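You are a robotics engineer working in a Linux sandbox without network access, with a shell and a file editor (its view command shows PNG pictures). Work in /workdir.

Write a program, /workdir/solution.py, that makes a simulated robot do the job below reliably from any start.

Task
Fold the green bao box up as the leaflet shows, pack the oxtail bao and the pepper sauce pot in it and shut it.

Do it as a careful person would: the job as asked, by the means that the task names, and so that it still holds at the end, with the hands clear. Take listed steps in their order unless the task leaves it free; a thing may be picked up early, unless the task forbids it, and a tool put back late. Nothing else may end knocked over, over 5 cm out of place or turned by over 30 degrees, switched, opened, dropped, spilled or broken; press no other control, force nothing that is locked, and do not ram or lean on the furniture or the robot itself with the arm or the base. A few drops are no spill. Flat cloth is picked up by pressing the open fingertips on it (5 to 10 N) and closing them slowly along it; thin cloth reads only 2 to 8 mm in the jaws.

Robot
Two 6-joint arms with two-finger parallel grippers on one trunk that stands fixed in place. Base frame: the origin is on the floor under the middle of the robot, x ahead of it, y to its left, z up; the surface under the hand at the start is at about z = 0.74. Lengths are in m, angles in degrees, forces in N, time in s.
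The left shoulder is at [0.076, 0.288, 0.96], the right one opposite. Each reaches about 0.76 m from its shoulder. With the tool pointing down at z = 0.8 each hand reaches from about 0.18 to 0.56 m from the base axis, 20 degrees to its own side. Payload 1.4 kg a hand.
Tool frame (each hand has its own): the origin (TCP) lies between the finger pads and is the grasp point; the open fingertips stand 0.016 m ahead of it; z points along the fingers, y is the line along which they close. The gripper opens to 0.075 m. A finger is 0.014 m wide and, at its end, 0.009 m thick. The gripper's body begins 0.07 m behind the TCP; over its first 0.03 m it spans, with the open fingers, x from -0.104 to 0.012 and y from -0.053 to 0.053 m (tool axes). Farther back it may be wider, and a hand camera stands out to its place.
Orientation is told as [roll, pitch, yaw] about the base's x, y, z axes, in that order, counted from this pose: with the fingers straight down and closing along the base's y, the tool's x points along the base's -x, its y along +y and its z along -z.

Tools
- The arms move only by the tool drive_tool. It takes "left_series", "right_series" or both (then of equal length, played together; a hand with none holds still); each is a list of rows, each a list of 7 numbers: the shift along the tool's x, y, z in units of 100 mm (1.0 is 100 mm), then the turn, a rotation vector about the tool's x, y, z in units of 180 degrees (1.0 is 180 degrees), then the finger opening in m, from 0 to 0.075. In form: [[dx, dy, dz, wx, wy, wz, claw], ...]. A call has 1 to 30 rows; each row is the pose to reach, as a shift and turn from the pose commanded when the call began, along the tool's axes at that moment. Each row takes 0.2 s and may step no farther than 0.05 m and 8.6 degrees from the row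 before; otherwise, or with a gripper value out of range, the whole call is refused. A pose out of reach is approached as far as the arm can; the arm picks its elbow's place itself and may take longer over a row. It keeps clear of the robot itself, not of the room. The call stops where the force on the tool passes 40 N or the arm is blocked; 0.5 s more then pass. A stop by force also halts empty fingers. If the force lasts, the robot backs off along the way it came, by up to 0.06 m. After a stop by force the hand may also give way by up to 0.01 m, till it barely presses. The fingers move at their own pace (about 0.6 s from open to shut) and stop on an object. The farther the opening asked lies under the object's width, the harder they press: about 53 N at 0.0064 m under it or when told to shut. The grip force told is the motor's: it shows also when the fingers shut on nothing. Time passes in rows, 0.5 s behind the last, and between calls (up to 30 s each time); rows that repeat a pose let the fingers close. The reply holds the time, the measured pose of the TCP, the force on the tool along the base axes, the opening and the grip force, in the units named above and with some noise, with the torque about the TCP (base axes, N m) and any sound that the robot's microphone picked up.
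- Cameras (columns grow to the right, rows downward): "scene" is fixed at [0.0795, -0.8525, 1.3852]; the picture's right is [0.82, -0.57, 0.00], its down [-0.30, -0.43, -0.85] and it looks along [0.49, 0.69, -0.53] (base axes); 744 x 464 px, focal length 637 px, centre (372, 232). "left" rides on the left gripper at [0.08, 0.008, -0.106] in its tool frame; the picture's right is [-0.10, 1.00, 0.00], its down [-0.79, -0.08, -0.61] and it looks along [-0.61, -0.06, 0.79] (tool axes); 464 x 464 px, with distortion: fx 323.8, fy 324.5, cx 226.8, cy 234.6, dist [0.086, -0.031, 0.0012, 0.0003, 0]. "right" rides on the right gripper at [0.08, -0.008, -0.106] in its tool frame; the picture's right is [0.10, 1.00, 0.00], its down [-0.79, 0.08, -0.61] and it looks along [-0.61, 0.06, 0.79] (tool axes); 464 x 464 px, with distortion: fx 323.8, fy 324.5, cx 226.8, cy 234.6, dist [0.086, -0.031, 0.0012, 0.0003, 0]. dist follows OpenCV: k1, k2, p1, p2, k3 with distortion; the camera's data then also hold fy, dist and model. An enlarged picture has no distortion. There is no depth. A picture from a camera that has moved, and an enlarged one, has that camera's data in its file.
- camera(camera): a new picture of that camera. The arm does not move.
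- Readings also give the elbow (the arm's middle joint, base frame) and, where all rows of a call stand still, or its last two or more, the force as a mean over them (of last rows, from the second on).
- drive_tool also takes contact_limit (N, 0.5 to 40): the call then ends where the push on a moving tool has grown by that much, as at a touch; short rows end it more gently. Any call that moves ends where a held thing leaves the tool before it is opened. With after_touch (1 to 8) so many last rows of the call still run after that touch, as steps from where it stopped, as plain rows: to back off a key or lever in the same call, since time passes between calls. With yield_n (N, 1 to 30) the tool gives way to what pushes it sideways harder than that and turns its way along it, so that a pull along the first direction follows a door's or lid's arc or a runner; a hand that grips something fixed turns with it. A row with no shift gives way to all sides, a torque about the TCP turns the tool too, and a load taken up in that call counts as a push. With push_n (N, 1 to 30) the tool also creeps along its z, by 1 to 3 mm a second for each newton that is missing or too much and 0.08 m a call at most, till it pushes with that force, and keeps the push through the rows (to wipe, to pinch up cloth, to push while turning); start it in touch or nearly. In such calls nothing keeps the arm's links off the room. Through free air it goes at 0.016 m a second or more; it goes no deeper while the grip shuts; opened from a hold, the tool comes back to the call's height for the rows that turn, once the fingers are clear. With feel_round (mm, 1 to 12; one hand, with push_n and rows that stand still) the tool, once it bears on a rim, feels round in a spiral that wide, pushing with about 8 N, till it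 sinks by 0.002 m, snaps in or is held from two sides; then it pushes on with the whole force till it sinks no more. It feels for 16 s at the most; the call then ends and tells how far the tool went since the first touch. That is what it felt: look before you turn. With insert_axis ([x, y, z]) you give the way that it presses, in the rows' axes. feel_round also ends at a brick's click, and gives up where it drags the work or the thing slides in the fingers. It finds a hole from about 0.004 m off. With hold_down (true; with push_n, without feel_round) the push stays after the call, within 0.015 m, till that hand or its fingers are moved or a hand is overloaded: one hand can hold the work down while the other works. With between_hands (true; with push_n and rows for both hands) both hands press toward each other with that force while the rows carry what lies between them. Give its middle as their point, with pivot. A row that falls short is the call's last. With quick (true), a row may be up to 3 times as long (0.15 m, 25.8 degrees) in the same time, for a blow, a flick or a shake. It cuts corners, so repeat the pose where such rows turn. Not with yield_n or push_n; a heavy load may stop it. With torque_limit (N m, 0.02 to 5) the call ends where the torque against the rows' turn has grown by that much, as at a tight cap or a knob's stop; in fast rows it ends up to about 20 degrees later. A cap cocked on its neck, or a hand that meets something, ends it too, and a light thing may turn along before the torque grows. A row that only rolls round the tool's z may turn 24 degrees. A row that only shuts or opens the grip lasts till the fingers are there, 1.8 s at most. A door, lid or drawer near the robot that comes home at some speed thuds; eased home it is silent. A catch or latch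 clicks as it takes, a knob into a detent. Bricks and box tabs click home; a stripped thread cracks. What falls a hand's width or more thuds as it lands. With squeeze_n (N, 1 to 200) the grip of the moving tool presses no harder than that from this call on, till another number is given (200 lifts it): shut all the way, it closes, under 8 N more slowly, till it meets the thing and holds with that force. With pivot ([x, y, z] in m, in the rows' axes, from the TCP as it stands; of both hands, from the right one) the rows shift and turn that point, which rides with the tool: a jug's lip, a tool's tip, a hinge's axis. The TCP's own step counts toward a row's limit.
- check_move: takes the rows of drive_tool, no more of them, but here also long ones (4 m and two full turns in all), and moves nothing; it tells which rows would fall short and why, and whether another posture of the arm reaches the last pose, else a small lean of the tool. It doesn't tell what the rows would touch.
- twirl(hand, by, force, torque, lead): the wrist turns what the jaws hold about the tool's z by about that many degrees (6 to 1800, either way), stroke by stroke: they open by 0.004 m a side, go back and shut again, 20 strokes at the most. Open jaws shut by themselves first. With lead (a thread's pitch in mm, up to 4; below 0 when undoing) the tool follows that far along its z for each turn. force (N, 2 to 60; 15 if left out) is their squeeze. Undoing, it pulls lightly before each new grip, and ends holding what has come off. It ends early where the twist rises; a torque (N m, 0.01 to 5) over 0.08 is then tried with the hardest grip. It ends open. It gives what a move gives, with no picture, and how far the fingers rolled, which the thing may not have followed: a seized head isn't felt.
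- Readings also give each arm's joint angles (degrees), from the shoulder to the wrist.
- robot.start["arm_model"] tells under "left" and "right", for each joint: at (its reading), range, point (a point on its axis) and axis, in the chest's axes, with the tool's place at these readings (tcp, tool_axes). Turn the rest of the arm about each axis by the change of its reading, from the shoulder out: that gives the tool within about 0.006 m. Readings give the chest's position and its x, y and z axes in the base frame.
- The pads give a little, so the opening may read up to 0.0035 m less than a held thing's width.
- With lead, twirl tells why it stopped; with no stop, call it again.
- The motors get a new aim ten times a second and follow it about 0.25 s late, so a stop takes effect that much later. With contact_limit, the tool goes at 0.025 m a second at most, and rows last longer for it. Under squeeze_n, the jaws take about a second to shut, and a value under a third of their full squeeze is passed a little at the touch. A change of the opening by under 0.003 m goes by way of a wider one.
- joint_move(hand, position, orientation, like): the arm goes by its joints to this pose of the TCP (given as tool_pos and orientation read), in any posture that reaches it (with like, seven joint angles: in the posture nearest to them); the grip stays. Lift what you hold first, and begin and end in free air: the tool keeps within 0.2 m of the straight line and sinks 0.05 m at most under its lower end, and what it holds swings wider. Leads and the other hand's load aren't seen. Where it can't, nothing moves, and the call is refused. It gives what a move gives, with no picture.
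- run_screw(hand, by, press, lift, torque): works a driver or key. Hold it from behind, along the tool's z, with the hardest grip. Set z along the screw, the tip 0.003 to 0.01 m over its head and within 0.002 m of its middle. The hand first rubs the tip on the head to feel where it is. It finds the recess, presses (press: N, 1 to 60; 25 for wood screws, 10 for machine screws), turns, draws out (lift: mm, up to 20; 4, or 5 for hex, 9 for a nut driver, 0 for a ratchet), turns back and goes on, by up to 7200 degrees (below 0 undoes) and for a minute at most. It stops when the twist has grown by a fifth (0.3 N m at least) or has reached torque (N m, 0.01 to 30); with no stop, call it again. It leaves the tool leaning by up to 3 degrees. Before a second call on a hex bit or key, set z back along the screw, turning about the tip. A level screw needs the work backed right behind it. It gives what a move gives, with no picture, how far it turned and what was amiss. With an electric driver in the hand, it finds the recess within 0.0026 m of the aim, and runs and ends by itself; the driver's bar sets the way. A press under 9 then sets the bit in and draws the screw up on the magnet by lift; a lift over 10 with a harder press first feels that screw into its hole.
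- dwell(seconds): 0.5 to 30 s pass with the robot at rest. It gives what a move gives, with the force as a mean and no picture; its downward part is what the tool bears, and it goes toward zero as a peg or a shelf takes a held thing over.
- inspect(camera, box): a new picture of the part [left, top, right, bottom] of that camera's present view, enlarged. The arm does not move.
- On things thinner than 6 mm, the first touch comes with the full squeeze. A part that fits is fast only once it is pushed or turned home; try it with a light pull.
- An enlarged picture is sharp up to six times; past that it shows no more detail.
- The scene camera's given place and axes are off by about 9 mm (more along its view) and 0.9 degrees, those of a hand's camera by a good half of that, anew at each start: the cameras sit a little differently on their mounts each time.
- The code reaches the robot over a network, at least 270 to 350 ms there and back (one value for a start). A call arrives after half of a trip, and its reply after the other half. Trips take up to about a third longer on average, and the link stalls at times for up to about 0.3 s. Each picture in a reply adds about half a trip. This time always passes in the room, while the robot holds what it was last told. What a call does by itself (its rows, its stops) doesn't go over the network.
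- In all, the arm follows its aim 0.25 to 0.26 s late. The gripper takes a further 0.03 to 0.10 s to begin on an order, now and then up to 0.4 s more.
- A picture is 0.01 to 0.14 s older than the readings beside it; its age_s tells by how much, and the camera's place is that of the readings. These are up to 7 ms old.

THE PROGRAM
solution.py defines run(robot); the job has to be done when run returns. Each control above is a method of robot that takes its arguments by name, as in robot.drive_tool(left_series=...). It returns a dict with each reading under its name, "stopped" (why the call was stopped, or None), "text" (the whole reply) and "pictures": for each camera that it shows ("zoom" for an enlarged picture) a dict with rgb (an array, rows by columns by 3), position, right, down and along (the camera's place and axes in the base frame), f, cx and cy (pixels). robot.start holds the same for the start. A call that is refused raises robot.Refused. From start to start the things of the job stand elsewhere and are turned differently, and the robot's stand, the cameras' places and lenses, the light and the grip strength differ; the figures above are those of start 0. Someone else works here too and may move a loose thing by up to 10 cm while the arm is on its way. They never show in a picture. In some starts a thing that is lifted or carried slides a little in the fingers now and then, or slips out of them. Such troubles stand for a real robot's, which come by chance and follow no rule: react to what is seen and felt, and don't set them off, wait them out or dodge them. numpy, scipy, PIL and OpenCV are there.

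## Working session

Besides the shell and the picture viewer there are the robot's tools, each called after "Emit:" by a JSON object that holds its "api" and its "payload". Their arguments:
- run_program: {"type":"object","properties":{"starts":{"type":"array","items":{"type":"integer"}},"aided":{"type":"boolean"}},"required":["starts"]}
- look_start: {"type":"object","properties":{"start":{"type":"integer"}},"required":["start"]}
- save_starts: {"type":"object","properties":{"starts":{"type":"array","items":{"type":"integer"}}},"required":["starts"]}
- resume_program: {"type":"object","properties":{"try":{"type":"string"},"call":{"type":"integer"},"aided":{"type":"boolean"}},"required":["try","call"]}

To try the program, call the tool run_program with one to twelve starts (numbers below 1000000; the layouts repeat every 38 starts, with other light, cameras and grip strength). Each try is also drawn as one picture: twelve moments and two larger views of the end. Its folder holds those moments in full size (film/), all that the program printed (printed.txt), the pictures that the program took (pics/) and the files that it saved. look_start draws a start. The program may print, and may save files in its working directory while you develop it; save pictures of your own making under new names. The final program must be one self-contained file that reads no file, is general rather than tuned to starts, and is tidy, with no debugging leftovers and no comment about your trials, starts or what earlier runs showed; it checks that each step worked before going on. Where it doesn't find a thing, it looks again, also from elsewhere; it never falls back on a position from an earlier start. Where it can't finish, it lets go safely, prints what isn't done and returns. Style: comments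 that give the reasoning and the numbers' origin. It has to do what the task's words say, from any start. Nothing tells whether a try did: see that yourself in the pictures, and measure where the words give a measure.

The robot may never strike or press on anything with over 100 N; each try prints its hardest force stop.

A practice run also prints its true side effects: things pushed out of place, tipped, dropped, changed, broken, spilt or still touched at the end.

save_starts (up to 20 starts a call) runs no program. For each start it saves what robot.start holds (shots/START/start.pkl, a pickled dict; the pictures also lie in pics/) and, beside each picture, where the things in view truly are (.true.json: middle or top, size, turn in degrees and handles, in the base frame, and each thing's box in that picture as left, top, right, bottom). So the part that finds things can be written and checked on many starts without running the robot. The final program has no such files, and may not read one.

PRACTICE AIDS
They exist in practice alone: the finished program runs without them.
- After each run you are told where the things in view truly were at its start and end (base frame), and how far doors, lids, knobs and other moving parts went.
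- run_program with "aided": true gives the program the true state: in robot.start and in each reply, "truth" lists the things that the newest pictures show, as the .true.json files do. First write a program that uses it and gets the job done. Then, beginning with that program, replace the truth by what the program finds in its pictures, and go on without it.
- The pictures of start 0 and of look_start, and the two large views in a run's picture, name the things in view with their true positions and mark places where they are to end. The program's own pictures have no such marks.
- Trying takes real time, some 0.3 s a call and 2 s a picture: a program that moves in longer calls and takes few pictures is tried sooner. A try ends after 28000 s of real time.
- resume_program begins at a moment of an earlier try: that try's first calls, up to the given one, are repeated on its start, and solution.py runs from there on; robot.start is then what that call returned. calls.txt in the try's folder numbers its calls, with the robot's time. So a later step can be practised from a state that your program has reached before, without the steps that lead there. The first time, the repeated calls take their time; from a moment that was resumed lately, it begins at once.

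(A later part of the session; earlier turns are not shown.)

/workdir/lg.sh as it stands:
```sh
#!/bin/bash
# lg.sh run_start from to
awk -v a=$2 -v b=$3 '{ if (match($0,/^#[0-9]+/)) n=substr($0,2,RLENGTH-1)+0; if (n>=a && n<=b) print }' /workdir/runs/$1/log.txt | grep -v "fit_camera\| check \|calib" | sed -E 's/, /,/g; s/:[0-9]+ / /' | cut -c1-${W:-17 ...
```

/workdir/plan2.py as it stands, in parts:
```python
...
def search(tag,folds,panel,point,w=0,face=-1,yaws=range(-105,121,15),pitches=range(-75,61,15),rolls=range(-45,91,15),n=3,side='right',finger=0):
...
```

```bash
cd /workdir && cat > t_drag.py <<'E'
import glob,re,numpy as np
def rz(h): c,s=np.cos(np.radians(h)),np.sin(np.radians(h)); return np.array([[c,-s],[s,c]])
for f in sorted(glob.glob('runs/08[3-9]*/log.txt')):
    box=None; cur=None; out=[]
    def flush():
        if cur and len(cur)>2:
            s=''
            for k in (0,1):
                b0,p0,_=cur[1][0],cur[1][1+k][0],0
                rows=[c for c in cur[1:] if c[1+k][0][2]<5]
                b1,p1=rows[-1][0],rows[-1][1+k][0]
                w=lambda b,p: b[:2]+rz(b[2])@p[:2]
                fing=w(b1,p1)-w(b0,p0); card=w(b1,p0)-w(b0,p0); n=np.linalg.norm(fing)
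                if n>18: s+='%s%.0f:%.2f/%.0f '%('LR'[k],n,card@fing/n/n,rows[1][1+k][1][2] if len(rows)>1 else -1)
            out.append(s+'(%d)'%(len(rows)-1))
    for line in open(f):
        if line.startswith('== ') and 'see' in line[:10]: flush(); cur=None
        if line.startswith('== drag'): cur=[]
        m=re.search(r'box\((-?\d+),(-?\d+),(-?[\d.]+)\)',line)
        if m: box=np.array([float(x) for x in m.groups()])
        if cur is not None and line.startswith('#'):
            v=re.findall(r'[LR] \[(.*?)\] F \[(.*?)\]',line)
            if len(v)==2: cur.append([box]+[[np.array(eval(x),float) for x in p] for p in v])
    print(f[5:-8],' | '.join(out))
E
python3 t_drag.py | cut -c1-230; for R in runs/086_*; do echo "## $R: $(grep -E "item (bao|sauce)|no longer" $R/log.txt | sed -E 's/.*item (bao|sauce pot) \((-?[0-9]+),(-?[0-9]+),[^)]*\) ([0-9.]+) true (\((-?[0-9]+),(-?[0-9]+).*|None)/\1 \2 \3 \4 \6 \7/; s/sauce //; s/.*no longer.*/GONE/' | awk '/GONE/{printf "**GONE** "; next} {printf "%s%.2f/%s ", substr($1,1,1), $4, (NF>4? sprintf("%.0f",sqrt(($2-$5)^2+($3-$6)^2)):"-")}')"; done
```

```text
083_start38 L113:0.84/7 R131:0.81/9 (3) | L98:0.64/8 R45:0.67/8 (1)
083_start40 
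083_start41 L170:0.85/8 R19:1.28/8 (2) | L120:0.73/7 R118:0.69/8 (4) | L139:0.72/6 R164:0.63/6 (4) | L19:0.68/6 R44:0.59/7 (1) | L121:0.58/8 (4) | L23:0.78/8 R21:0.91/7 (2) | L28:0.56/8 (4) | L23:0.82/8 R35:0.79/8 (2)
083_start43 L167:0.75/6 R153:0.75/6 (2) | L124:0.75/7 R55:0.74/8 (1)
083_start45 R169:0.88/8 (2) | R26:0.61/7 (1) | L102:0.70/8 R44:0.68/9 (1)
083_start46 L199:0.82/6 R161:0.84/9 (2) | L130:0.72/8 R90:0.84/9 (1) | L124:0.80/6 R112:0.81/9 (2) | L136:0.70/9 R136:0.71/6 (3) | L21:0.62/5 R23:0.62/9 (1) | L102:0.64/9 R43:0.70/9 (1)
083_start49 L130:0.73/8 R101:0.74/7 (1) | L89:0.61/8 R38:0.65/9 (1)
083_start50 L87:0.87/7 R109:0.75/7 (1) | (1) | L85:0.68/8 R29:0.85/10 (3)
084_start39 L89:0.74/7 R116:0.69/6 (2) | L99:0.67/7 R33:0.71/8 (1)
084_start42 L137:0.74/9 R57:0.72/6 (1) | L84:0.67/6 R40:0.65/8 (1)
084_start44 L108:0.83/8 R122:0.74/7 (2) | L138:0.71/6 R138:0.73/7 (2) | L112:0.70/8 R46:0.67/6 (2)
084_start47 L109:0.77/8 R53:0.68/5 (2) | L136:0.71/9 R140:0.72/5 (3) | L114:0.69/7 R50:0.65/6 (1)
084_start51 L207:0.91/8 R168:0.92/9 (2) | L110:0.71/8 R126:0.85/8 (2) | L142:0.72/8 R137:0.74/7 (2) | L107:0.70/3 R49:0.63/7 (1)
084_start55 L245:0.76/6 R213:0.90/10 (4) | L156:0.69/10 R71:0.78/8 (2) | L162:0.76/8 R161:0.75/7 (4) | R31:0.55/8 (2) | L109:0.64/8 R36:0.75/7 (2)
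084_start78 L272:0.84/6 R223:0.83/5 (4) | L23:0.59/7 R27:0.62/7 (1) | L105:0.64/6 R44:0.66/8 (1) | L18:0.61/7 (1)
084_start84 L200:0.82/5 R169:0.82/6 (3) | L127:0.53/6 R87:0.86/8 (4) | L154:0.70/7 R89:0.78/9 (1) | L145:0.73/8 R149:0.72/8 (4) | L22:0.58/7 R33:0.61/6 (1) | L102:0.65/7 R39:0.74/8 (2)
085_start42 L140:0.74/8 R55:0.73/8 (1)
085_start48 L101:0.72/8 R83:0.75/9 (1) | L98:0.61/6 R46:0.65/8 (1) | L20:0.61/7 (1)
085_start52 L27:0.77/10 R64:0.75/8 (2) | L98:0.64/8 R48:0.65/8 (1)
085_start53 L135:0.77/6 R111:0.80/7 (3) | L104:0.68/8 R40:0.69/6 (1)
085_start54 L58:0.79/8 R149:0.81/8 (1) | L106:0.70/9 R40:0.71/8 (1)
085_start56 L122:0.79/5 R83:0.92/10 (1) | L98:0.56/8 R23:0.65/9 (2) | L19:0.38/9 (2)
085_start57 L121:0.74/9 R49:0.70/5 (2) | L94:0.65/8 R35:0.74/7 (2)
085_start76 L110:0.85/7 R129:0.80/8 (1) | L84:0.63/5 R36:0.70/10 (1)
086_start42 L141:0.73/8 R56:0.70/7 (1) | L91:0.65/6 R41:0.68/9 (1) | L100:0.68/8 R65:0.65/7 (3)
086_start79 L178:0.82/8 R20:1.27/10 (2) | L117:0.68/6 R118:0.85/9 (2) | L143:0.73/7 R144:0.72/7 (2) | L20:0.60/6 R26:0.58/7 (1) | L99:0.62/7 R36:0.76/8 (2) | L65:0.69/9 R52:0.63/7 (1)
086_start80 L143:0.73/7 R57:0.71/6 (1) | L88:0.66/7 R42:0.72/9 (2)
086_start81 L169:0.76/7 R152:0.76/5 (2) | L26:0.64/10 R48:0.68/5 (2) | L70:0.63/6 R27:0.68/9 (1) | L96:0.71/7 R62:0.65/8 (1)
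086_start82 L105:0.78/8 R129:0.70/8 (1) | L136:0.73/10 R143:0.72/6 (3) | L106:0.62/7 R36:0.66/6 (1) | L23:0.60/5 (1)
086_start83 R171:0.84/8 (2) | L101:0.56/8 R34:0.64/10 (1) | L28:0.54/10 (1)
086_start85 L76:0.88/8 R35:0.41/5 (4) | L134:0.76/9 R152:0.70/6 (3) | (4) | (4) | R23:-0.10/4 (4) | R38:0.19/2 (2) | (4) | R32:0.16/4 (4)
086_start86 L100:0.78/7 R78:0.83/7 (2) | L93:0.64/12 R42:0.66/9 (1) | L39:0.64/8 R43:0.67/9 (1)
## runs/086_start42: b0.24/304 b0.53/12 b0.54/5 b0.54/2 b0.52/1 b0.61/5 p0.94/4 p0.94/3 p0.39/36 **GONE** p0.95/4 p0.96/3 p0.95/3 p0.95/2 p0.94/3 b0.54/3 b0.54/1 b0.53/1 b0.62/5 p0.94/2 p0.91/1 p0.92/2 p0.98/2 
## runs/086_start79: b0.57/3 b0.52/4 b0.51/4 b0.47/6 b0.57/5 p0.95/1 p0.95/10 p0.91/11 p0.90/10 p0.93/12 b0.59/9 b0.36/30 **GONE** b0.27/509 b0.32/436 b0.46/5 b0.39/6 b0.61/2 b0.60/6 b0.52/6 b0.47/6 b0.59/9 p0.95/7 p0.92/5 p0.91/5 p0.37/185 p0.39/185 p0.96/12 p0.96/1 p0.95/1 p0.37/195 p0.41/158 p0.95/12 p0.96/1 p0.95/1 p0.38/203 p0.38/167 p0.95/12 p0.96/1 p0.93/1 p0.91/4 p0.97/2 
## runs/086_start80: b0.57/3 b0.48/19 b0.41/11 b0.49/21 b0.54/6 b0.40/9 b0.50/8 b0.59/8 p0.96/3 p0.95/1 p0.94/1 p0.34/3 **GONE** p0.38/314 p0.96/4 p0.93/1 p0.94/1 p0.93/1 p0.93/5 b0.53/4 b0.54/8 b0.50/9 b0.32/577 b0.33/407 b0.31/20 b0.33/279 b0.57/3 b0.45/6 b0.56/6 b0.53/6 b0.58/6 p0.94/3 p0.94/1 p0.93/0 p0.95/3 
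## runs/086_start81: b0.58/5 b0.54/4 b0.58/4 b0.59/5 b0.39/455 b0.39/338 b0.58/4 b0.52/2 b0.57/4 b0.64/4 b0.58/3 p0.28/318 p0.62/14 p0.94/2 p0.93/4 p0.90/4 p0.90/4 p0.91/9 b0.57/0 b0.57/4 b0.58/4 b0.57/5 p0.94/7 p0.92/5 p0.25/138 **GONE** p0.36/439 p0.37/438 p0.95/9 p0.95/6 p0.93/4 p0.91/4 p0.37/267 p0.36/266 p0.31/288 p0.95/1 p0.95/2 p0.93/2 p0.91/2 p0.97/3 
## runs/086_start82: b0.66/6 b0.55/4 b0.55/5 b0.54/6 b0.55/4 p0.95/2 p0.95/4 p0.27/131 **GONE** p0.30/256 p0.23/427 p0.95/2 p0.95/3 p0.91/3 p0.92/4 p0.94/6 b0.59/11 b0.48/5 b0.61/8 b0.57/5 p0.95/2 p0.92/2 p0.92/2 p0.96/2 
## runs/086_start83: b0.66/2 b0.53/5 b0.63/2 b0.68/2 b0.68/5 p0.95/2 p0.94/4 p0.91/4 p0.92/4 p0.94/5 b0.68/2 b0.59/1 b0.62/1 b0.60/5 p0.95/6 p0.91/5 p0.93/5 p0.97/3 
## runs/086_start85: b0.33/481 b0.62/7 b0.55/7 b0.50/5 b0.50/3 b0.54/9 p0.94/4 p0.92/8 p0.88/7 p0.87/6 p0.92/8 
## runs/086_start86: b0.58/1 b0.55/6 b0.52/6 b0.43/6 b0.62/7 p0.94/0 p0.94/3 p0.92/3 p0.92/3 p0.94/4 b0.64/4 b0.56/2 b0.48/4 b0.60/3 p0.94/2 p0.93/4 p0.46/3 **GONE** p0.35/415 p0.39/414 p0.95/4 p0.95/3 p0.96/4 p0.94/4 p0.97/5 
```

```bash
cd /workdir && ./lg.sh 086_start42 64 72; echo; ./lg.sh 086_start80 74 82; echo; ./lg.sh 086_start81 513 521; echo; ./lg.sh 086_start82 62 70; echo; ./lg.sh 086_start86 433 441; echo; ./lg.sh 086_start79 429 435; cat tvi.py
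```

```text
#64 _m L [-52,230,171] F [-1,0,-1] w74.9 
  item sauce pot (548,-408,0.0) 0.943 true (545,-411,-18.7)
#67 _m R [140,-380,120] F [-2,1,-1] w75.0 
  item sauce pot (548,-411,0.0) 0.941 true (545,-411,-18.7)
       pepper sauce pot [0.583,-0.353,0.756] -10.0 0
#70 _m R [153,-381,79] F [-1,-1,-1] w75.0 
       pepper sauce pot [0.589,-0.341,0.756] -10.0 0
==   item sauce pot (556,-360,0.0) 0.386 true (584,-337,-9.7)
==   RETREAT Stopped('the item is no longer there')
#72 _m R [135,-384,156] F [-2,0,-1] w75.0 

#74 _m R [142,-381,120] F [-1,0,0] w75.0 
  item sauce pot (546,-412,0.0) 0.946 true (545,-411,-18.9)
#77 _m R [151,-383,78] F [0,0,0] w75.0 
  item sauce pot (546,-412,0.0) 0.944 true (545,-411,-18.9)
       pepper sauce pot [0.47,-0.366,0.756] -16.0 0
#80 _m R [162,-382,56] F [-1,0,0] w75.0 
==   item sauce pot (468,-364,0.0) 0.337 true (465,-363,-15.9)
==   RETREAT Stopped('the item is no longer there')
#82 _m R [144,-385,132] F [0,0,-1] w75.0 

#513 _m R [-68,-441,119] F [0,0,1] w75.0 
  item sauce pot (367,-413,0.0) 0.943 true (373,-410,-102.2)
#516 _m R [-60,-428,79] F [-1,-1,0] w75.0 
  item sauce pot (368,-412,0.0) 0.922 true (373,-410,-102.2)
       pepper sauce pot [0.457,-0.371,0.756] -104.0 0
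#519 _m R [-54,-420,54] F [-1,0,0] w75.0 
==   item sauce pot (348,-461,0.0) 0.253 true (454,-373,-104.2)
==   RETREAT Stopped('the item is no longer there')
#521 _m R [-65,-440,133] F [0,0,-1] w75.0 

#62 _m L [7,103,170] F [-1,-1,1] w75.0 
  item sauce pot (504,-105,0.0) 0.949 true (506,-104,107.3)
#65 _m R [185,-178,119] F [1,0,0] w74.9 
  item sauce pot (505,-108,0.0) 0.952 true (506,-104,107.3)
       pepper sauce pot [0.543,-0.176,0.756] 95.0 0
#68 _m R [199,-180,77] F [-1,-1,0] w74.9 
       pepper sauce pot [0.548,-0.184,0.756] 95.0 0
==   item sauce pot (472,-60,0.0) 0.267 true (551,-165,97.3)
==   RETREAT Stopped('the item is no longer there')
#70 _m R [180,-184,155] F [4,4,1] w74.9 

#433 _m R [-81,-427,122] F [0,1,0] w75.1 
  item sauce pot (373,-410,0.0) 0.944 true (375,-410,-116.7)
#436 _m R [-70,-419,81] F [0,0,1] w75.1 
  item sauce pot (373,-407,0.0) 0.931 true (375,-410,-116.7)
       pepper sauce pot [0.358,-0.363,0.756] -119.0 0
#439 _m R [-65,-408,54] F [0,0,0] w75.1 
==   item sauce pot (357,-357,0.0) 0.46 true (358,-360,-118.7)
==   RETREAT Stopped('the item is no longer there')
#441 _m R [-75,-424,130] F [-2,2,-1] w75.1 

#430 _m L [-33,522,122] F [-1,-1,-1] w74.9 
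  item bao (411,496,144.0) 0.594 true (408,488,-15.2)
       oxtail bao [0.384,0.45,0.761] -13.0 0
#433 _m L [-13,505,82] F [0,1,1] w74.9 
       oxtail bao [0.381,0.419,0.761] -12.0 0
==   item bao (376,427,100.0) 0.36 true (396,405,-14.2)
==   RETREAT Stopped('the item is no longer there')
#435 _m L [-28,516,160] F [0,-1,0] w74.9 
import sys,pickle,cv2,numpy as np,os
ims=[]
for a in sys.argv[1:]:
    d=pickle.load(open('runs/'+a+'.pkl','rb')); im=cv2.imdecode(d['view'][0]['rgb'],1)[...,::-1].copy()
    im=cv2.resize(im,None,fx=400/im.shape[0],fy=400/im.shape[0],interpolation=cv2.INTER_AREA); cv2.putText(im,a[-14:],(2,14),0,0.5,(0,255,255),1); ims.append(im)
rows=[];cur=[]
for im in ims:
    if sum(i.shape[1] for i in cur)+im.shape[1]>1650: rows.append(cur);cur=[]
    cur.append(im)
rows.append(cur); W=max(sum(i.shape[1] for i in r) for r in rows)
out=np.vstack([np.hstack(r+[np.zeros((400,W-sum(i.shape[1] for i in r),3),np.uint8)]) for r in rows])
if os.path.exists('v/a.png'): os.remove('v/a.png')
cv2.imwrite('v/a.png',out)
```

```bash
cd /workdir && W=210 ./lg.sh 086_start83 510 546 | grep -v "^  *oxt\|^  *pep"; echo; W=210 ./lg.sh 086_start80 584 640 | grep -v "^  *oxt\|^  *pep"
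```

```text
#510 _m L [32,137,204] F [0,-1,-2] w45.2 tuck=44
#511 _m L [-26,223,170] F [-1,0,0] w75.1 
==   see (416,-2,-0.1) tuck=49 q82 | err 1.0 0.3
== STAGE shut the lid
== shut_lid  t=1200 real=2629
== FAULT abort:shut_lid:6
#515 _m L [75,52,256] F [4,-1,3] w34.1 R [72,-51,256] F [-2,0,-2] w34.5 
#516 _m L [62,53,209] F [2,-1,1] w42.5 R [60,-52,210] F [2,1,1] w42.1 
#517 _m L [53,54,205] F [3,0,0] w45.7 R [53,-52,206] F [1,1,0] w45.2 lid=6 tuck=49
#518 _m L [47,54,195] F [2,-1,2] w47.9 R [46,-52,196] F [5,1,1] w47.0 tuck=66
#519 _m L [38,54,180] F [1,1,2] w42.7 R [36,-51,179] F [1,0,2] w42.1 lid=11 tuck=88
#520 _m L [15,52,160] F [1,0,2] w30.1 R [14,-50,160] F [2,0,1] w29.7 lid=19 tuck=111
#521 _m L [-5,55,132] F [-3,1,0] w31.1 R [-8,-50,133] F [1,0,1] w30.7 lid=38 tuck=124
==   RETREAT Stopped('provoked')
#522 _m L [-17,94,193] F [-3,0,-2] w46.1 
#523 _m R [-10,-86,193] F [0,0,0] w46.1 lid=20 tuck=71 box(414,-13,-2.2)
#524 _m L [-31,230,168] F [-1,-1,0] w74.8 R [-17,-213,167] F [-1,1,0] w75.1 
#525 _m L [-26,228,170] F [1,0,1] w74.8 
#526 _m R [-13,-211,169] F [0,1,0] w75.1 
==   see (410,-9,-2.1) lid=19 tuck=71 rw=89 q84 | err 1.1 0.5 11s
== shut_lid  t=1234 real=2712
#530 _m L [21,51,232] F [-2,0,0] w43.4 R [17,-52,232] F [0,1,1] w42.9 
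#531 _m L [12,53,177] F [1,0,0] w43.4 R [10,-53,176] F [2,1,0] w43.7 tuck=75
#532 _m L [11,54,176] F [-1,0,0] w43.4 R [10,-52,174] F [3,0,0] w43.7 tuck=77
#533 _m L [12,53,165] F [0,0,1] w38.1 R [10,-53,164] F [0,0,0] w37.9 lid=22 tuck=95
#534 _m L [8,53,156] F [1,0,1] w30.2 R [7,-53,156] F [0,0,2] w29.9 tuck=108 box(419,-13,-2.5)
#535 _m L [-10,52,134] F [1,0,2] w30.2 R [-11,-51,134] F [1,-1,1] w29.9 lid=40 tuck=117
#536 _m L [-27,53,112] F [1,0,1] w30.3 R [-28,-52,113] F [0,0,0] w29.9 lid=57
#537 _m L [-37,52,96] F [0,1,0] w33.6 R [-36,-53,95] F [0,0,1] w31.3 lid=69 tuck=111 box(421,-14,-3.5)
#538 _m L [-42,53,89] F [0,2,1] w31.7 R [-42,-54,90] F [-3,-2,1] w31.2 lid=74 tuck=100
#539 _m L [-54,52,93] F [-1,1,1] w54.8 R [-55,-52,93] F [-1,0,1] w55.4 
#540 _m L [-61,53,91] F [2,1,0] w70.3 R [-60,-53,90] F [1,0,1] w70.3 lid=77
#541 _m L [-71,53,72] F [-1,0,4] w70.2 R [-70,-55,72] F [-1,-1,5] w70.2 tuck=86 box(419,-14,-3.8)
#542 _m L [-66,52,138] F [5,-1,0] w70.3 R [-65,-53,138] F [-1,-2,-1] w70.3 lid=93
#543 _m L [-39,228,169] F [-1,-1,-1] w74.9 R [-13,-211,168] F [-2,0,0] w75.2 
==   see (414,-10,-3.6) front=100 lid=93 tuck=85 rw=95 q78 | err 0.8 0.4 TRUE rw:89
== DONE t=1276 real=2805 cpu=205

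#585 _m L [73,51,257] F [2,0,1] w33.3 R [74,-52,255] F [-2,0,-1] w32.9 
#586 _m L [62,55,210] F [4,-1,1] w41.4 R [61,-53,210] F [2,1,1] w41.9 
#587 _m L [55,54,207] F [2,0,1] w45.0 R [54,-53,206] F [2,-1,0] w45.8 lid=5 tuck=49
#588 _m L [50,54,196] F [2,1,1] w47.1 R [49,-53,195] F [1,1,1] w47.6 tuck=66
#589 _m L [38,54,181] F [1,1,1] w42.4 R [38,-52,180] F [1,0,1] w42.4 lid=10 tuck=90
#590 _m L [16,51,161] F [2,0,2] w30.6 R [15,-50,161] F [1,1,1] w29.6 lid=17 tuck=112
#591 _m L [-6,51,136] F [1,0,1] w30.6 R [-8,-51,135] F [1,-1,1] w30.8 lid=37 tuck=121
#592 _m L [-24,51,112] F [1,0,0] w30.6 R [-25,-51,112] F [1,1,-1] w30.9 lid=56
#593 _m L [-31,54,95] F [-1,-1,0] w34.2 R [-33,-52,95] F [-1,0,1] w33.8 lid=68 tuck=115 box(426,-7,-1.9)
==   RETREAT Stopped('provoked')
#594 _m L [-61,93,150] F [1,0,0] w48.7 
#595 _m R [-48,-92,148] F [1,1,0] w48.9 lid=40 tuck=71 box(422,-12,-4.7)
#596 _m L [-45,224,167] F [-2,-1,-1] w74.9 R [-13,-217,164] F [-2,0,-1] w74.8 
#597 _m L [-40,225,169] F [1,0,0] w74.9 
#598 _m R [-9,-213,170] F [1,0,0] w74.8 
==   see (415,-7,-4.5) lid=39 tuck=73 lw=93 rw=89 q81 | err 0.3 0.5 12s
== shut_lid  t=1317 real=2931
#602 _m L [-17,53,200] F [0,2,0] w44.5 R [-17,-51,201] F [0,0,0] w43.7 
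#603 _m L [-22,53,145] F [0,0,1] w43.2 R [-22,-55,145] F [0,-1,1] w43.7 lid=42 tuck=77
#604 _m L [-23,53,144] F [-1,0,0] w43.2 R [-23,-54,144] F [0,-1,0] w43.1  box(423,-12,-4.8)
#605 _m L [-22,53,136] F [-1,0,2] w37.7 R [-22,-54,136] F [0,1,1] w37.8 lid=50 tuck=80 box(427,-12,-3.2)
#606 _m L [-29,53,130] F [-1,1,0] w33.8 R [-28,-54,130] F [-1,-1,0] w34.6  box(440,-13,-5.1)
#607 _m L [-32,53,128] F [1,1,1] w31.0 R [-33,-56,128] F [2,0,-1] w30.3 lid=53 box(445,-13,-4.4)
#608 _m L [-44,52,109] F [1,0,0] w31.0 R [-45,-55,109] F [1,1,0] w30.3 lid=65
#609 _m L [-51,52,94] F [0,1,0] w33.9 R [-52,-54,95] F [0,0,1] w34.5 lid=74 tuck=74
#610 _m L [-55,52,87] F [0,1,1] w31.9 R [-58,-54,88] F [0,0,1] w32.7 lid=78 tuck=70
#611 _m L [-67,52,91] F [-2,0,0] w54.9 R [-70,-53,91] F [-3,-1,1] w54.6 
#612 _m L [-76,52,88] F [1,0,-1] w69.9 R [-79,-54,88] F [1,1,0] w69.6 lid=81
#613 _m L [-79,51,75] F [0,0,6] w69.8 R [-82,-53,75] F [-2,-2,8] w69.4 tuck=-4
#614 _m L [-82,52,135] F [0,0,-2] w69.8 R [-82,-55,136] F [0,0,-1] w69.7 lid=59 tuck=22 box(443,-13,-4.8)
#615 _m L [-63,225,171] F [-1,0,0] w74.9 R [-33,-216,168] F [-1,-1,0] w74.7 lid=55
==   see (436,-8,-4.1) lid=55 tuck=23 rw=91 q83 | err 1.5 0.1 7s
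== shut_lid  t=1358 real=3029
#619 _m L [-44,52,201] F [2,1,1] w22.8 R [-45,-53,201] F [0,-1,0] w21.9 
#620 _m L [-49,53,142] F [-4,1,0] w33.6 R [-49,-54,144] F [1,0,0] w33.0 tuck=29
#621 _m L [-44,53,123] F [-1,0,1] w47.3 R [-41,-55,124] F [1,0,0] w46.7 lid=63 tuck=36
#622 _m L [-38,53,115] F [-2,0,0] w47.3 R [-36,-54,116] F [-1,-1,1] w46.7 lid=68 tuck=38 box(445,-13,-5.1)
#623 _m L [-41,53,110] F [1,0,-1] w42.3 R [-38,-54,111] F [1,0,0] w42.0 lid=72 box(453,-15,-6.6)
#624 _m L [-42,53,107] F [1,0,0] w34.1 R [-39,-54,108] F [1,0,0] w34.0 lid=76 box(457,-16,-7.0)
#625 _m L [-40,54,107] F [1,0,0] w30.9 R [-40,-53,107] F [0,1,0] w31.1 
#626 _m L [-40,54,107] F [1,1,1] w30.9 R [-39,-54,107] F [0,1,1] w31.1 
#627 _m L [-47,53,94] F [0,1,1] w33.0 R [-44,-54,95] F [0,-2,2] w32.8 lid=84 box(459,-16,-6.0)
#628 _m L [-55,53,86] F [0,0,1] w32.0 R [-51,-53,88] F [-1,0,1] w31.2 
#629 _m L [-63,52,91] F [-1,0,0] w55.3 R [-63,-54,91] F [-1,0,0] w55.4 lid=79 tuck=36
#630 _m L [-71,52,88] F [2,1,1] w70.3 R [-71,-54,88] F [2,1,-1] w70.8 
#631 _m L [-76,52,75] F [0,1,6] w70.2 R [-76,-53,75] F [-1,-1,6] w70.4 tuck=-2
#632 _m L [-79,53,137] F [-2,0,0] w70.3 R [-75,-52,139] F [1,0,-2] w70.4 lid=58 tuck=21
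#633 _m L [-83,225,168] F [-1,0,-1] w75.1 R [-42,-214,171] F [0,-1,-1] w75.0 
==   see (450,-11,-5.5) lid=57 lw=98 q85 | err 1.8 0.3 TRUE lw:90
== shut_lid  t=1395 real=3120
#637 _m L [-49,52,198] F [-2,0,0] w21.3 R [-48,-52,198] F [-1,-1,0] w21.2 
#638 _m L [-51,53,140] F [-1,0,1] w33.0 R [-53,-54,140] F [1,0,1] w33.3 tuck=28
#639 _m L [-46,53,118] F [-1,0,1] w47.8 R [-42,-55,120] F [1,1,1] w48.3 lid=66 tuck=34
#640 _m L [-41,52,112] F [-2,0,0] w47.8 R [-38,-54,114] F [-1,0,0] w48.3 lid=70 box(463,-16,-6.7)
```

```bash
cd /workdir && W=210 ./lg.sh 086_start42 566 612 | grep -v "^  *oxt\|^  *pep"
```

```text
#566 _m L [-37,221,170] F [-1,0,-1] w74.9 
==   see (417,-1,-2.6)  q79 | err 0.6 0.1
== STAGE shut the lid
== shut_lid  t=1336 real=2931
== FAULT outside
#570 _m L [65,51,253] F [-1,0,-1] w29.2 R [67,-53,256] F [-1,0,-1] w30.0 
#571 _m L [53,53,209] F [4,-1,2] w38.2 R [55,-53,210] F [6,1,1] w38.6 lid=4
#572 _m L [50,53,204] F [1,0,1] w44.9 R [51,-53,204] F [2,0,1] w44.6 tuck=52
#573 _m L [45,53,195] F [2,0,1] w46.9 R [47,-53,197] F [0,0,0] w46.5 lid=6 tuck=66
#574 _m L [43,53,195] F [1,1,1] w46.9 R [45,-53,195] F [2,0,0] w46.5 
#575 _m L [15,54,179] F [2,0,1] w44.8 R [17,-52,180] F [2,-1,1] w44.6 lid=20 tuck=68
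#576 _m L [-20,54,148] F [1,1,0] w43.9 R [-20,-53,149] F [0,-1,1] w43.5 lid=42
#577 _m L [-38,55,120] F [1,0,1] w46.8 R [-35,-52,122] F [1,0,0] w47.5 lid=57 tuck=66
#578 _m L [-45,56,98] F [1,0,0] w46.8 R [-44,-53,98] F [0,1,1] w47.8 lid=69
#579 _m L [-53,56,88] F [1,0,0] w38.2 R [-52,-53,88] F [2,-1,0] w38.7 lid=77 tuck=56 box(430,-5,-1.6)
#580 _m L [-53,56,90] F [-1,0,1] w55.1 R [-53,-52,91] F [-1,-1,0] w54.9 tuck=42 box(432,-5,-1.9)
#581 _m L [-64,56,88] F [1,1,1] w70.0 R [-62,-52,88] F [1,1,0] w69.9  box(434,-6,-3.1)
#582 _m L [-69,55,74] F [-1,1,8] w70.0 R [-66,-52,76] F [-3,-2,8] w69.8 tuck=22
#583 _m L [-69,54,135] F [0,0,-1] w70.2 R [-67,-51,137] F [1,0,-1] w69.9 lid=54 tuck=32
#584 _m L [-45,221,170] F [-1,0,0] w75.0 R [-23,-221,169] F [-1,0,1] w74.7 
==   see (424,-2,-2.5) back=91 lid=52 tuck=33 lw=92 q80 | err 0.9 0.3 10s
== shut_lid  t=1372 real=3031
#588 _m L [-46,52,195] F [0,1,0] w30.5 R [-44,-53,198] F [1,-2,0] w29.4 
#589 _m L [-49,55,138] F [0,0,2] w39.7 R [-47,-54,139] F [-1,0,0] w40.2 tuck=38
#590 _m L [-46,55,125] F [-1,-1,0] w47.1 R [-42,-54,126] F [0,0,0] w47.0 lid=59 tuck=42
#591 _m L [-40,54,116] F [-1,0,1] w47.1 R [-41,-55,116] F [-1,0,1] w46.8 lid=64 tuck=45
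#592 _m L [-45,55,109] F [1,0,0] w43.2 R [-41,-54,111] F [1,0,0] w42.9 lid=68 box(444,-7,-4.4)
#593 _m L [-46,57,108] F [-1,0,0] w35.1 R [-46,-53,108] F [1,0,1] w34.5 lid=71 box(451,-7,-2.8)
#594 _m L [-47,56,107] F [2,0,0] w31.0 R [-45,-53,108] F [0,0,0] w31.7 
#595 _m L [-48,56,104] F [1,0,-1] w31.0 R [-46,-53,106] F [1,0,0] w31.7 lid=74
#596 _m L [-55,57,87] F [0,0,0] w35.2 R [-54,-53,88] F [0,-2,0] w34.3 lid=81 box(453,-7,-1.9)
#597 _m L [-62,56,81] F [1,0,1] w33.1 R [-61,-53,82] F [0,0,0] w32.6 
#598 _m L [-72,56,88] F [0,0,0] w55.1 R [-72,-52,88] F [-4,-2,1] w54.7 tuck=42
#599 _m L [-80,56,84] F [1,-1,0] w70.3 R [-81,-52,85] F [2,0,0] w69.6 
#600 _m L [-85,56,75] F [-2,2,7] w70.2 R [-85,-51,76] F [-2,-3,9] w69.0 lid=89 tuck=17
#601 _m L [-86,54,133] F [4,0,-1] w70.3 R [-84,-51,133] F [0,0,-1] w69.4 lid=56 tuck=33
#602 _m L [-61,223,170] F [-1,0,0] w75.0 R [-48,-218,169] F [-3,0,0] w75.1 
==   see (444,-4,-1.5) lid=54 q80 | err 1.1 0.4 TRUE lw:89
== shut_lid  t=1414 real=3130
#606 _m L [-51,51,189] F [-1,1,0] w30.3 R [-48,-55,192] F [-1,-1,0] w30.1 
#607 _m L [-51,55,132] F [0,0,1] w41.1 R [-50,-55,133] F [0,0,1] w41.5 tuck=37
#608 _m L [-47,55,119] F [-1,0,0] w47.9 R [-43,-54,121] F [1,0,1] w48.3 lid=62 tuck=41
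#609 _m L [-41,54,112] F [-1,0,-1] w47.9 R [-39,-54,113] F [-2,0,1] w48.3 lid=66 tuck=44 box(455,-7,-2.2)
#610 _m L [-46,54,106] F [2,0,0] w43.2 R [-44,-55,107] F [1,0,-1] w43.5 lid=70 box(465,-6,-1.6)
#611 _m L [-47,54,105] F [1,-1,0] w35.2 R [-48,-55,104] F [1,0,0] w34.9 lid=73 box(471,-7,-0.9)
#612 _m L [-49,55,104] F [2,0,-1] w31.2 R [-48,-55,104] F [1,0,0] w31.0  box(473,-7,-0.6)
```

```bash
cd /workdir; ls; wc -l new/*.py
```

```text
body.py
brief.py
build.py
clear.py
dev
dry.py
dry1.py
dry2.py
e1.py
e2.py
e3.py
ed.py
errmodel.py
fitcal.py
geo1.py
jumps.py
jumps2.py
lag.py
layouts.py
lg.sh
lib.py
mk.py
new
new_080
new_081
new_082
new_083
new_084
new_085
new_086
offline.py
pics
plan1.py
plan2.py
plan3.py
plan4.py
plan5.py
plan6.py
plan7.py
plan8.py
plan9.py
reach.py
rect.py
runs
shots
show.sh
solution.py
src
src_074
start0
sum.sh
t1.py
t_again.py
t_aside.py
t_aside2.py
t_drag.py
t_lid.py
t_opt.py
t_over.py
t_over2.py
t_pack.py
tables.py
tchroma.py
te.py
ti.py
ti2.py
tile.py
tips.py
tp.py
tq.py
tshow.py
tv.py
tvi.py
v
  106 new/a_base.py
   99 new/b_model.py
  144 new/c_view.py
  255 new/d_arm.py
   67 new/e_hands.py
  161 new/f_survey.py
  213 new/g_track.py
  130 new/h_place.py
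  197 new/i_walls.py
  160 new/j_sides.py
  181 new/k_items.py
  117 new/l_lid.py
   82 new/m_run.py
 1912 total
```

```bash
cd /workdir; cat new/a_base.py new/b_model.py
```

```text
"""Fold the bao box as its leaflet shows, pack the bao and the sauce pot, and shut the lid.

The card springs back to about 0.55 of the angle that it was folded to, so every crease is folded
far past the right angle. The arms read their own place only to some degrees, so they are first
calibrated on the flat blank. After each step a model of the blank is fitted to the pictures, and
the step is repeated where the fit shows that it did not take.
"""
import re
from itertools import product

import cv2
import numpy as np
from scipy.optimize import least_squares
from scipy.spatial import cKDTree
from scipy.spatial.transform import Rotation

TABLE = 0.74
UP = np.array([0, 0, 1.0])
DOWN = np.diag([-1.0, 1.0, -1.0])       # a tool's axes at orientation [0, 0, 0]


class Failure(Exception):
    """A step could not be done; the text says which."""


class Stopped(Failure):
    """A move ended early or missed what it was to take; the step may be tried again."""


# ---------------------------------------------------------------- poses (4 x 4, m and degrees)

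def rot(vec):
    """Rotation matrix of a rotation vector in radians."""
    return cv2.Rodrigues(np.asarray(vec, float).reshape(3, 1))[0]


def rotvec(R):
    return Rotation.from_matrix(R).as_rotvec()


def rx(deg):
    return rot([np.radians(deg), 0, 0])


def ry(deg):
    return rot([0, np.radians(deg), 0])


def rz(deg):
    return rot([0, 0, np.radians(deg)])


def pose(R=None, p=(0, 0, 0)):
    T = np.eye(4)
    if R is not None:
        T[:3, :3] = R
    T[:3, 3] = p
    return T


def inv(T):
    return pose(T[:3, :3].T, -T[:3, :3].T @ T[:3, 3])


def apply(T, P):
    return np.asarray(P, float) @ T[:3, :3].T + T[:3, 3]


def about(point, vec):
    """The motion that turns by a rotation vector about an axis through a point."""
    R = rot(vec)
    return pose(R, np.asarray(point) - R @ point)


def blend(A, B, share):
    R = rot(share * rotvec(B[:3, :3] @ A[:3, :3].T)) @ A[:3, :3]
    return pose(R, (1 - share) * A[:3, 3] + share * B[:3, 3])


def gap(A, B):
    """Distance and angle between two poses."""
    return (np.linalg.norm(A[:3, 3] - B[:3, 3]),
            np.degrees(np.linalg.norm(rotvec(A[:3, :3] @ B[:3, :3].T))))


def heading(T):
    return np.degrees(np.arctan2(T[1, 0], T[0, 0]))


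def unit(v):
    v = np.asarray(v, float)
    return v / np.linalg.norm(v)


def corners(xs, ys, zs):
    return np.array([[x, y, z] for x in xs for y in ys for z in zs], float)


def steps(a, b, size=9):
    return np.linspace(a, b, int(np.ceil(abs(b - a) / size)) + 1)


def keyed(keys, x):
    """The row of a table that belongs to x, by its first column."""
    keys = np.array(keys, float)
    return [np.interp(x, keys[:, 0], column) for column in keys[:, 1:].T]
# ---------------------------------------------------------------- the blank
# The box's frame: origin in the middle of the floor, x toward the lid, y to the left, z up from the
# card's mid-plane. The sizes (mm) were measured on a rectified picture of the flat blank.

CARD = 0.0016
SIDES = ("left", "right")


def blank_panels():
    """name -> (parent, a point of its crease, the axis that folds it up, its outline)."""
    def whole(half):
        return half + [(x, -y) for x, y in reversed(half)]

    notch = [(-111.3, 0.1), (-112.8, 5.5), (-116.8, 9.5), (-122.3, 11)]
    tuck = [(232.4, 78.2), (271.8, 78.2), (280.2, 76.6), (287.3, 71.8), (292.1, 64.7), (293.8, 56.3)]
    ear = [(58.5, 88.6), (58.5, 136), (62.5, 139.8), (105.3, 139.8), (119.3, 115), (121, 88.6)]
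    wing = [(125, 82.5), (126.2, 91.5), (129.8, 101.5), (136.2, 111.3), (145.2, 121), (156.8, 130.9),
            (170.5, 140.8), (206.3, 140.8), (227.5, 82.5)]
    outer = [(-56.6, 90.7), (-56.6, 157.7), (56.6, 157.7), (56.6, 90.7)]
    top = [(-53.5, 157.7), (-53.4, 162.5), (53.4, 162.5), (53.5, 157.7)]
    inner = [(-53.4, 162.5), (-50.6, 227.4), (50.6, 227.4), (53.4, 162.5)]
    panels = {"floor": (None, (0, 0), (0, 1), whole([(-56, 90.7), (56, 90.7)])),
              "front": ("floor", (-56, 0), (0, 1), whole(notch + [(-122.3, 88.6), (-56, 88.6)])),
              "back": ("floor", (56, 0), (0, -1), whole([(56, 88.6), (122.9, 88.6)])),
              "lid": ("back", (122.9, 0), (0, -1), whole([(122.9, 82.5), (232.4, 82.5)])),
              "tuck": ("lid", (232.4, 0), (0, -1), whole(tuck))}
    for side, s in zip(SIDES, (1, -1)):
        for name, parent, outline in (
                ("front ear", "front", [(-x, y) for x, y in ear]), ("back ear", "back", ear),
                ("outer", "floor", outer), ("top", side + " outer", top), ("inner", side + " top", inner),
                ("wing", "lid", wing)):
            panels[side + " " + name] = (
                parent, (0, s * outline[0][1]), (s, 0), [(x, s * y) for x, y in outline])
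    return {name: (parent, np.r_[point, 0] / 1000, np.r_[axis, 0.0],
                   np.c_[outline, np.zeros(len(outline))] / 1000)
            for name, (parent, point, axis, outline) in panels.items()}


PANELS = blank_panels()
NAMES = list(PANELS)
CREASES = NAMES[1:]          # a crease is named after the panel that it carries


def panel_frames(folds):
    """Where each panel's flat coordinates go, in the box's frame, at these crease angles."""
    frames = {}
    for name, (parent, point, axis, _) in PANELS.items():
        frames[name] = np.eye(4) if parent is None else (
            frames[parent] @ about(point, axis * np.radians(folds.get(name, 0.0))))
    return frames


def lying(x, y, turn):
    """The pose of a box whose floor lies on the table."""
    return pose(rz(turn), (x, y, TABLE + CARD / 2))


def blank_raster():
    """The flat blank in cells of 1 mm about the floor's middle: each cell's panel, or -1."""
    raster = np.full((641, 641), -1, np.int16)
    for number, name in enumerate(NAMES):
        cells = np.round((PANELS[name][3][:, 1::-1] * 1000 + 320) * 16).astype(np.int32)
        cv2.fillPoly(raster, [cells], number, shift=4)
    return raster


RASTER = blank_raster()


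def panel_at(P):
    cells = np.clip(np.nan_to_num(P[..., :2]) * 1000 + 320.5, 0, 640).astype(int)
    return RASTER[cells[..., 0], cells[..., 1]]


class Rims:
    """Points about 4 mm apart along the panels' edges, flat; a crease counts once."""

    def __init__(self):
        panel, point, along = [], [], []
        for number, name in enumerate(NAMES):
            outline = PANELS[name][3]
            if cv2.contourArea(outline[:, :2].astype(np.float32), True) < 0:
                outline = outline[::-1]
            for a, b in zip(outline, np.roll(outline, -1, 0)):
                count = max(1, round(np.linalg.norm(b - a) / 0.004))
                panel += [number] * count
                point += [a + (b - a) * (k + 0.5) / count for k in range(count)]
                along += [(b - a) / count] * count
        panel, point, along = np.array(panel), np.array(point), np.array(along)
        out = np.cross(along, UP) / np.linalg.norm(along, axis=1)[:, None]
        beyond = panel_at(point + 0.002 * out)
        parent = np.array([NAMES.index(PANELS[name][0] or name) for name in NAMES])
        keep = (beyond != parent[panel]) & (beyond != panel)
        self.panel, self.point, self.along, self.out = panel[keep], point[keep], along[keep], out[keep]
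        self.crease = np.where((beyond > 0) & (parent[beyond] == panel), beyond, 0)[keep]
        self.outline = panel_at(self.point + 0.005 * self.out) < 0


RIMS = Rims()
```

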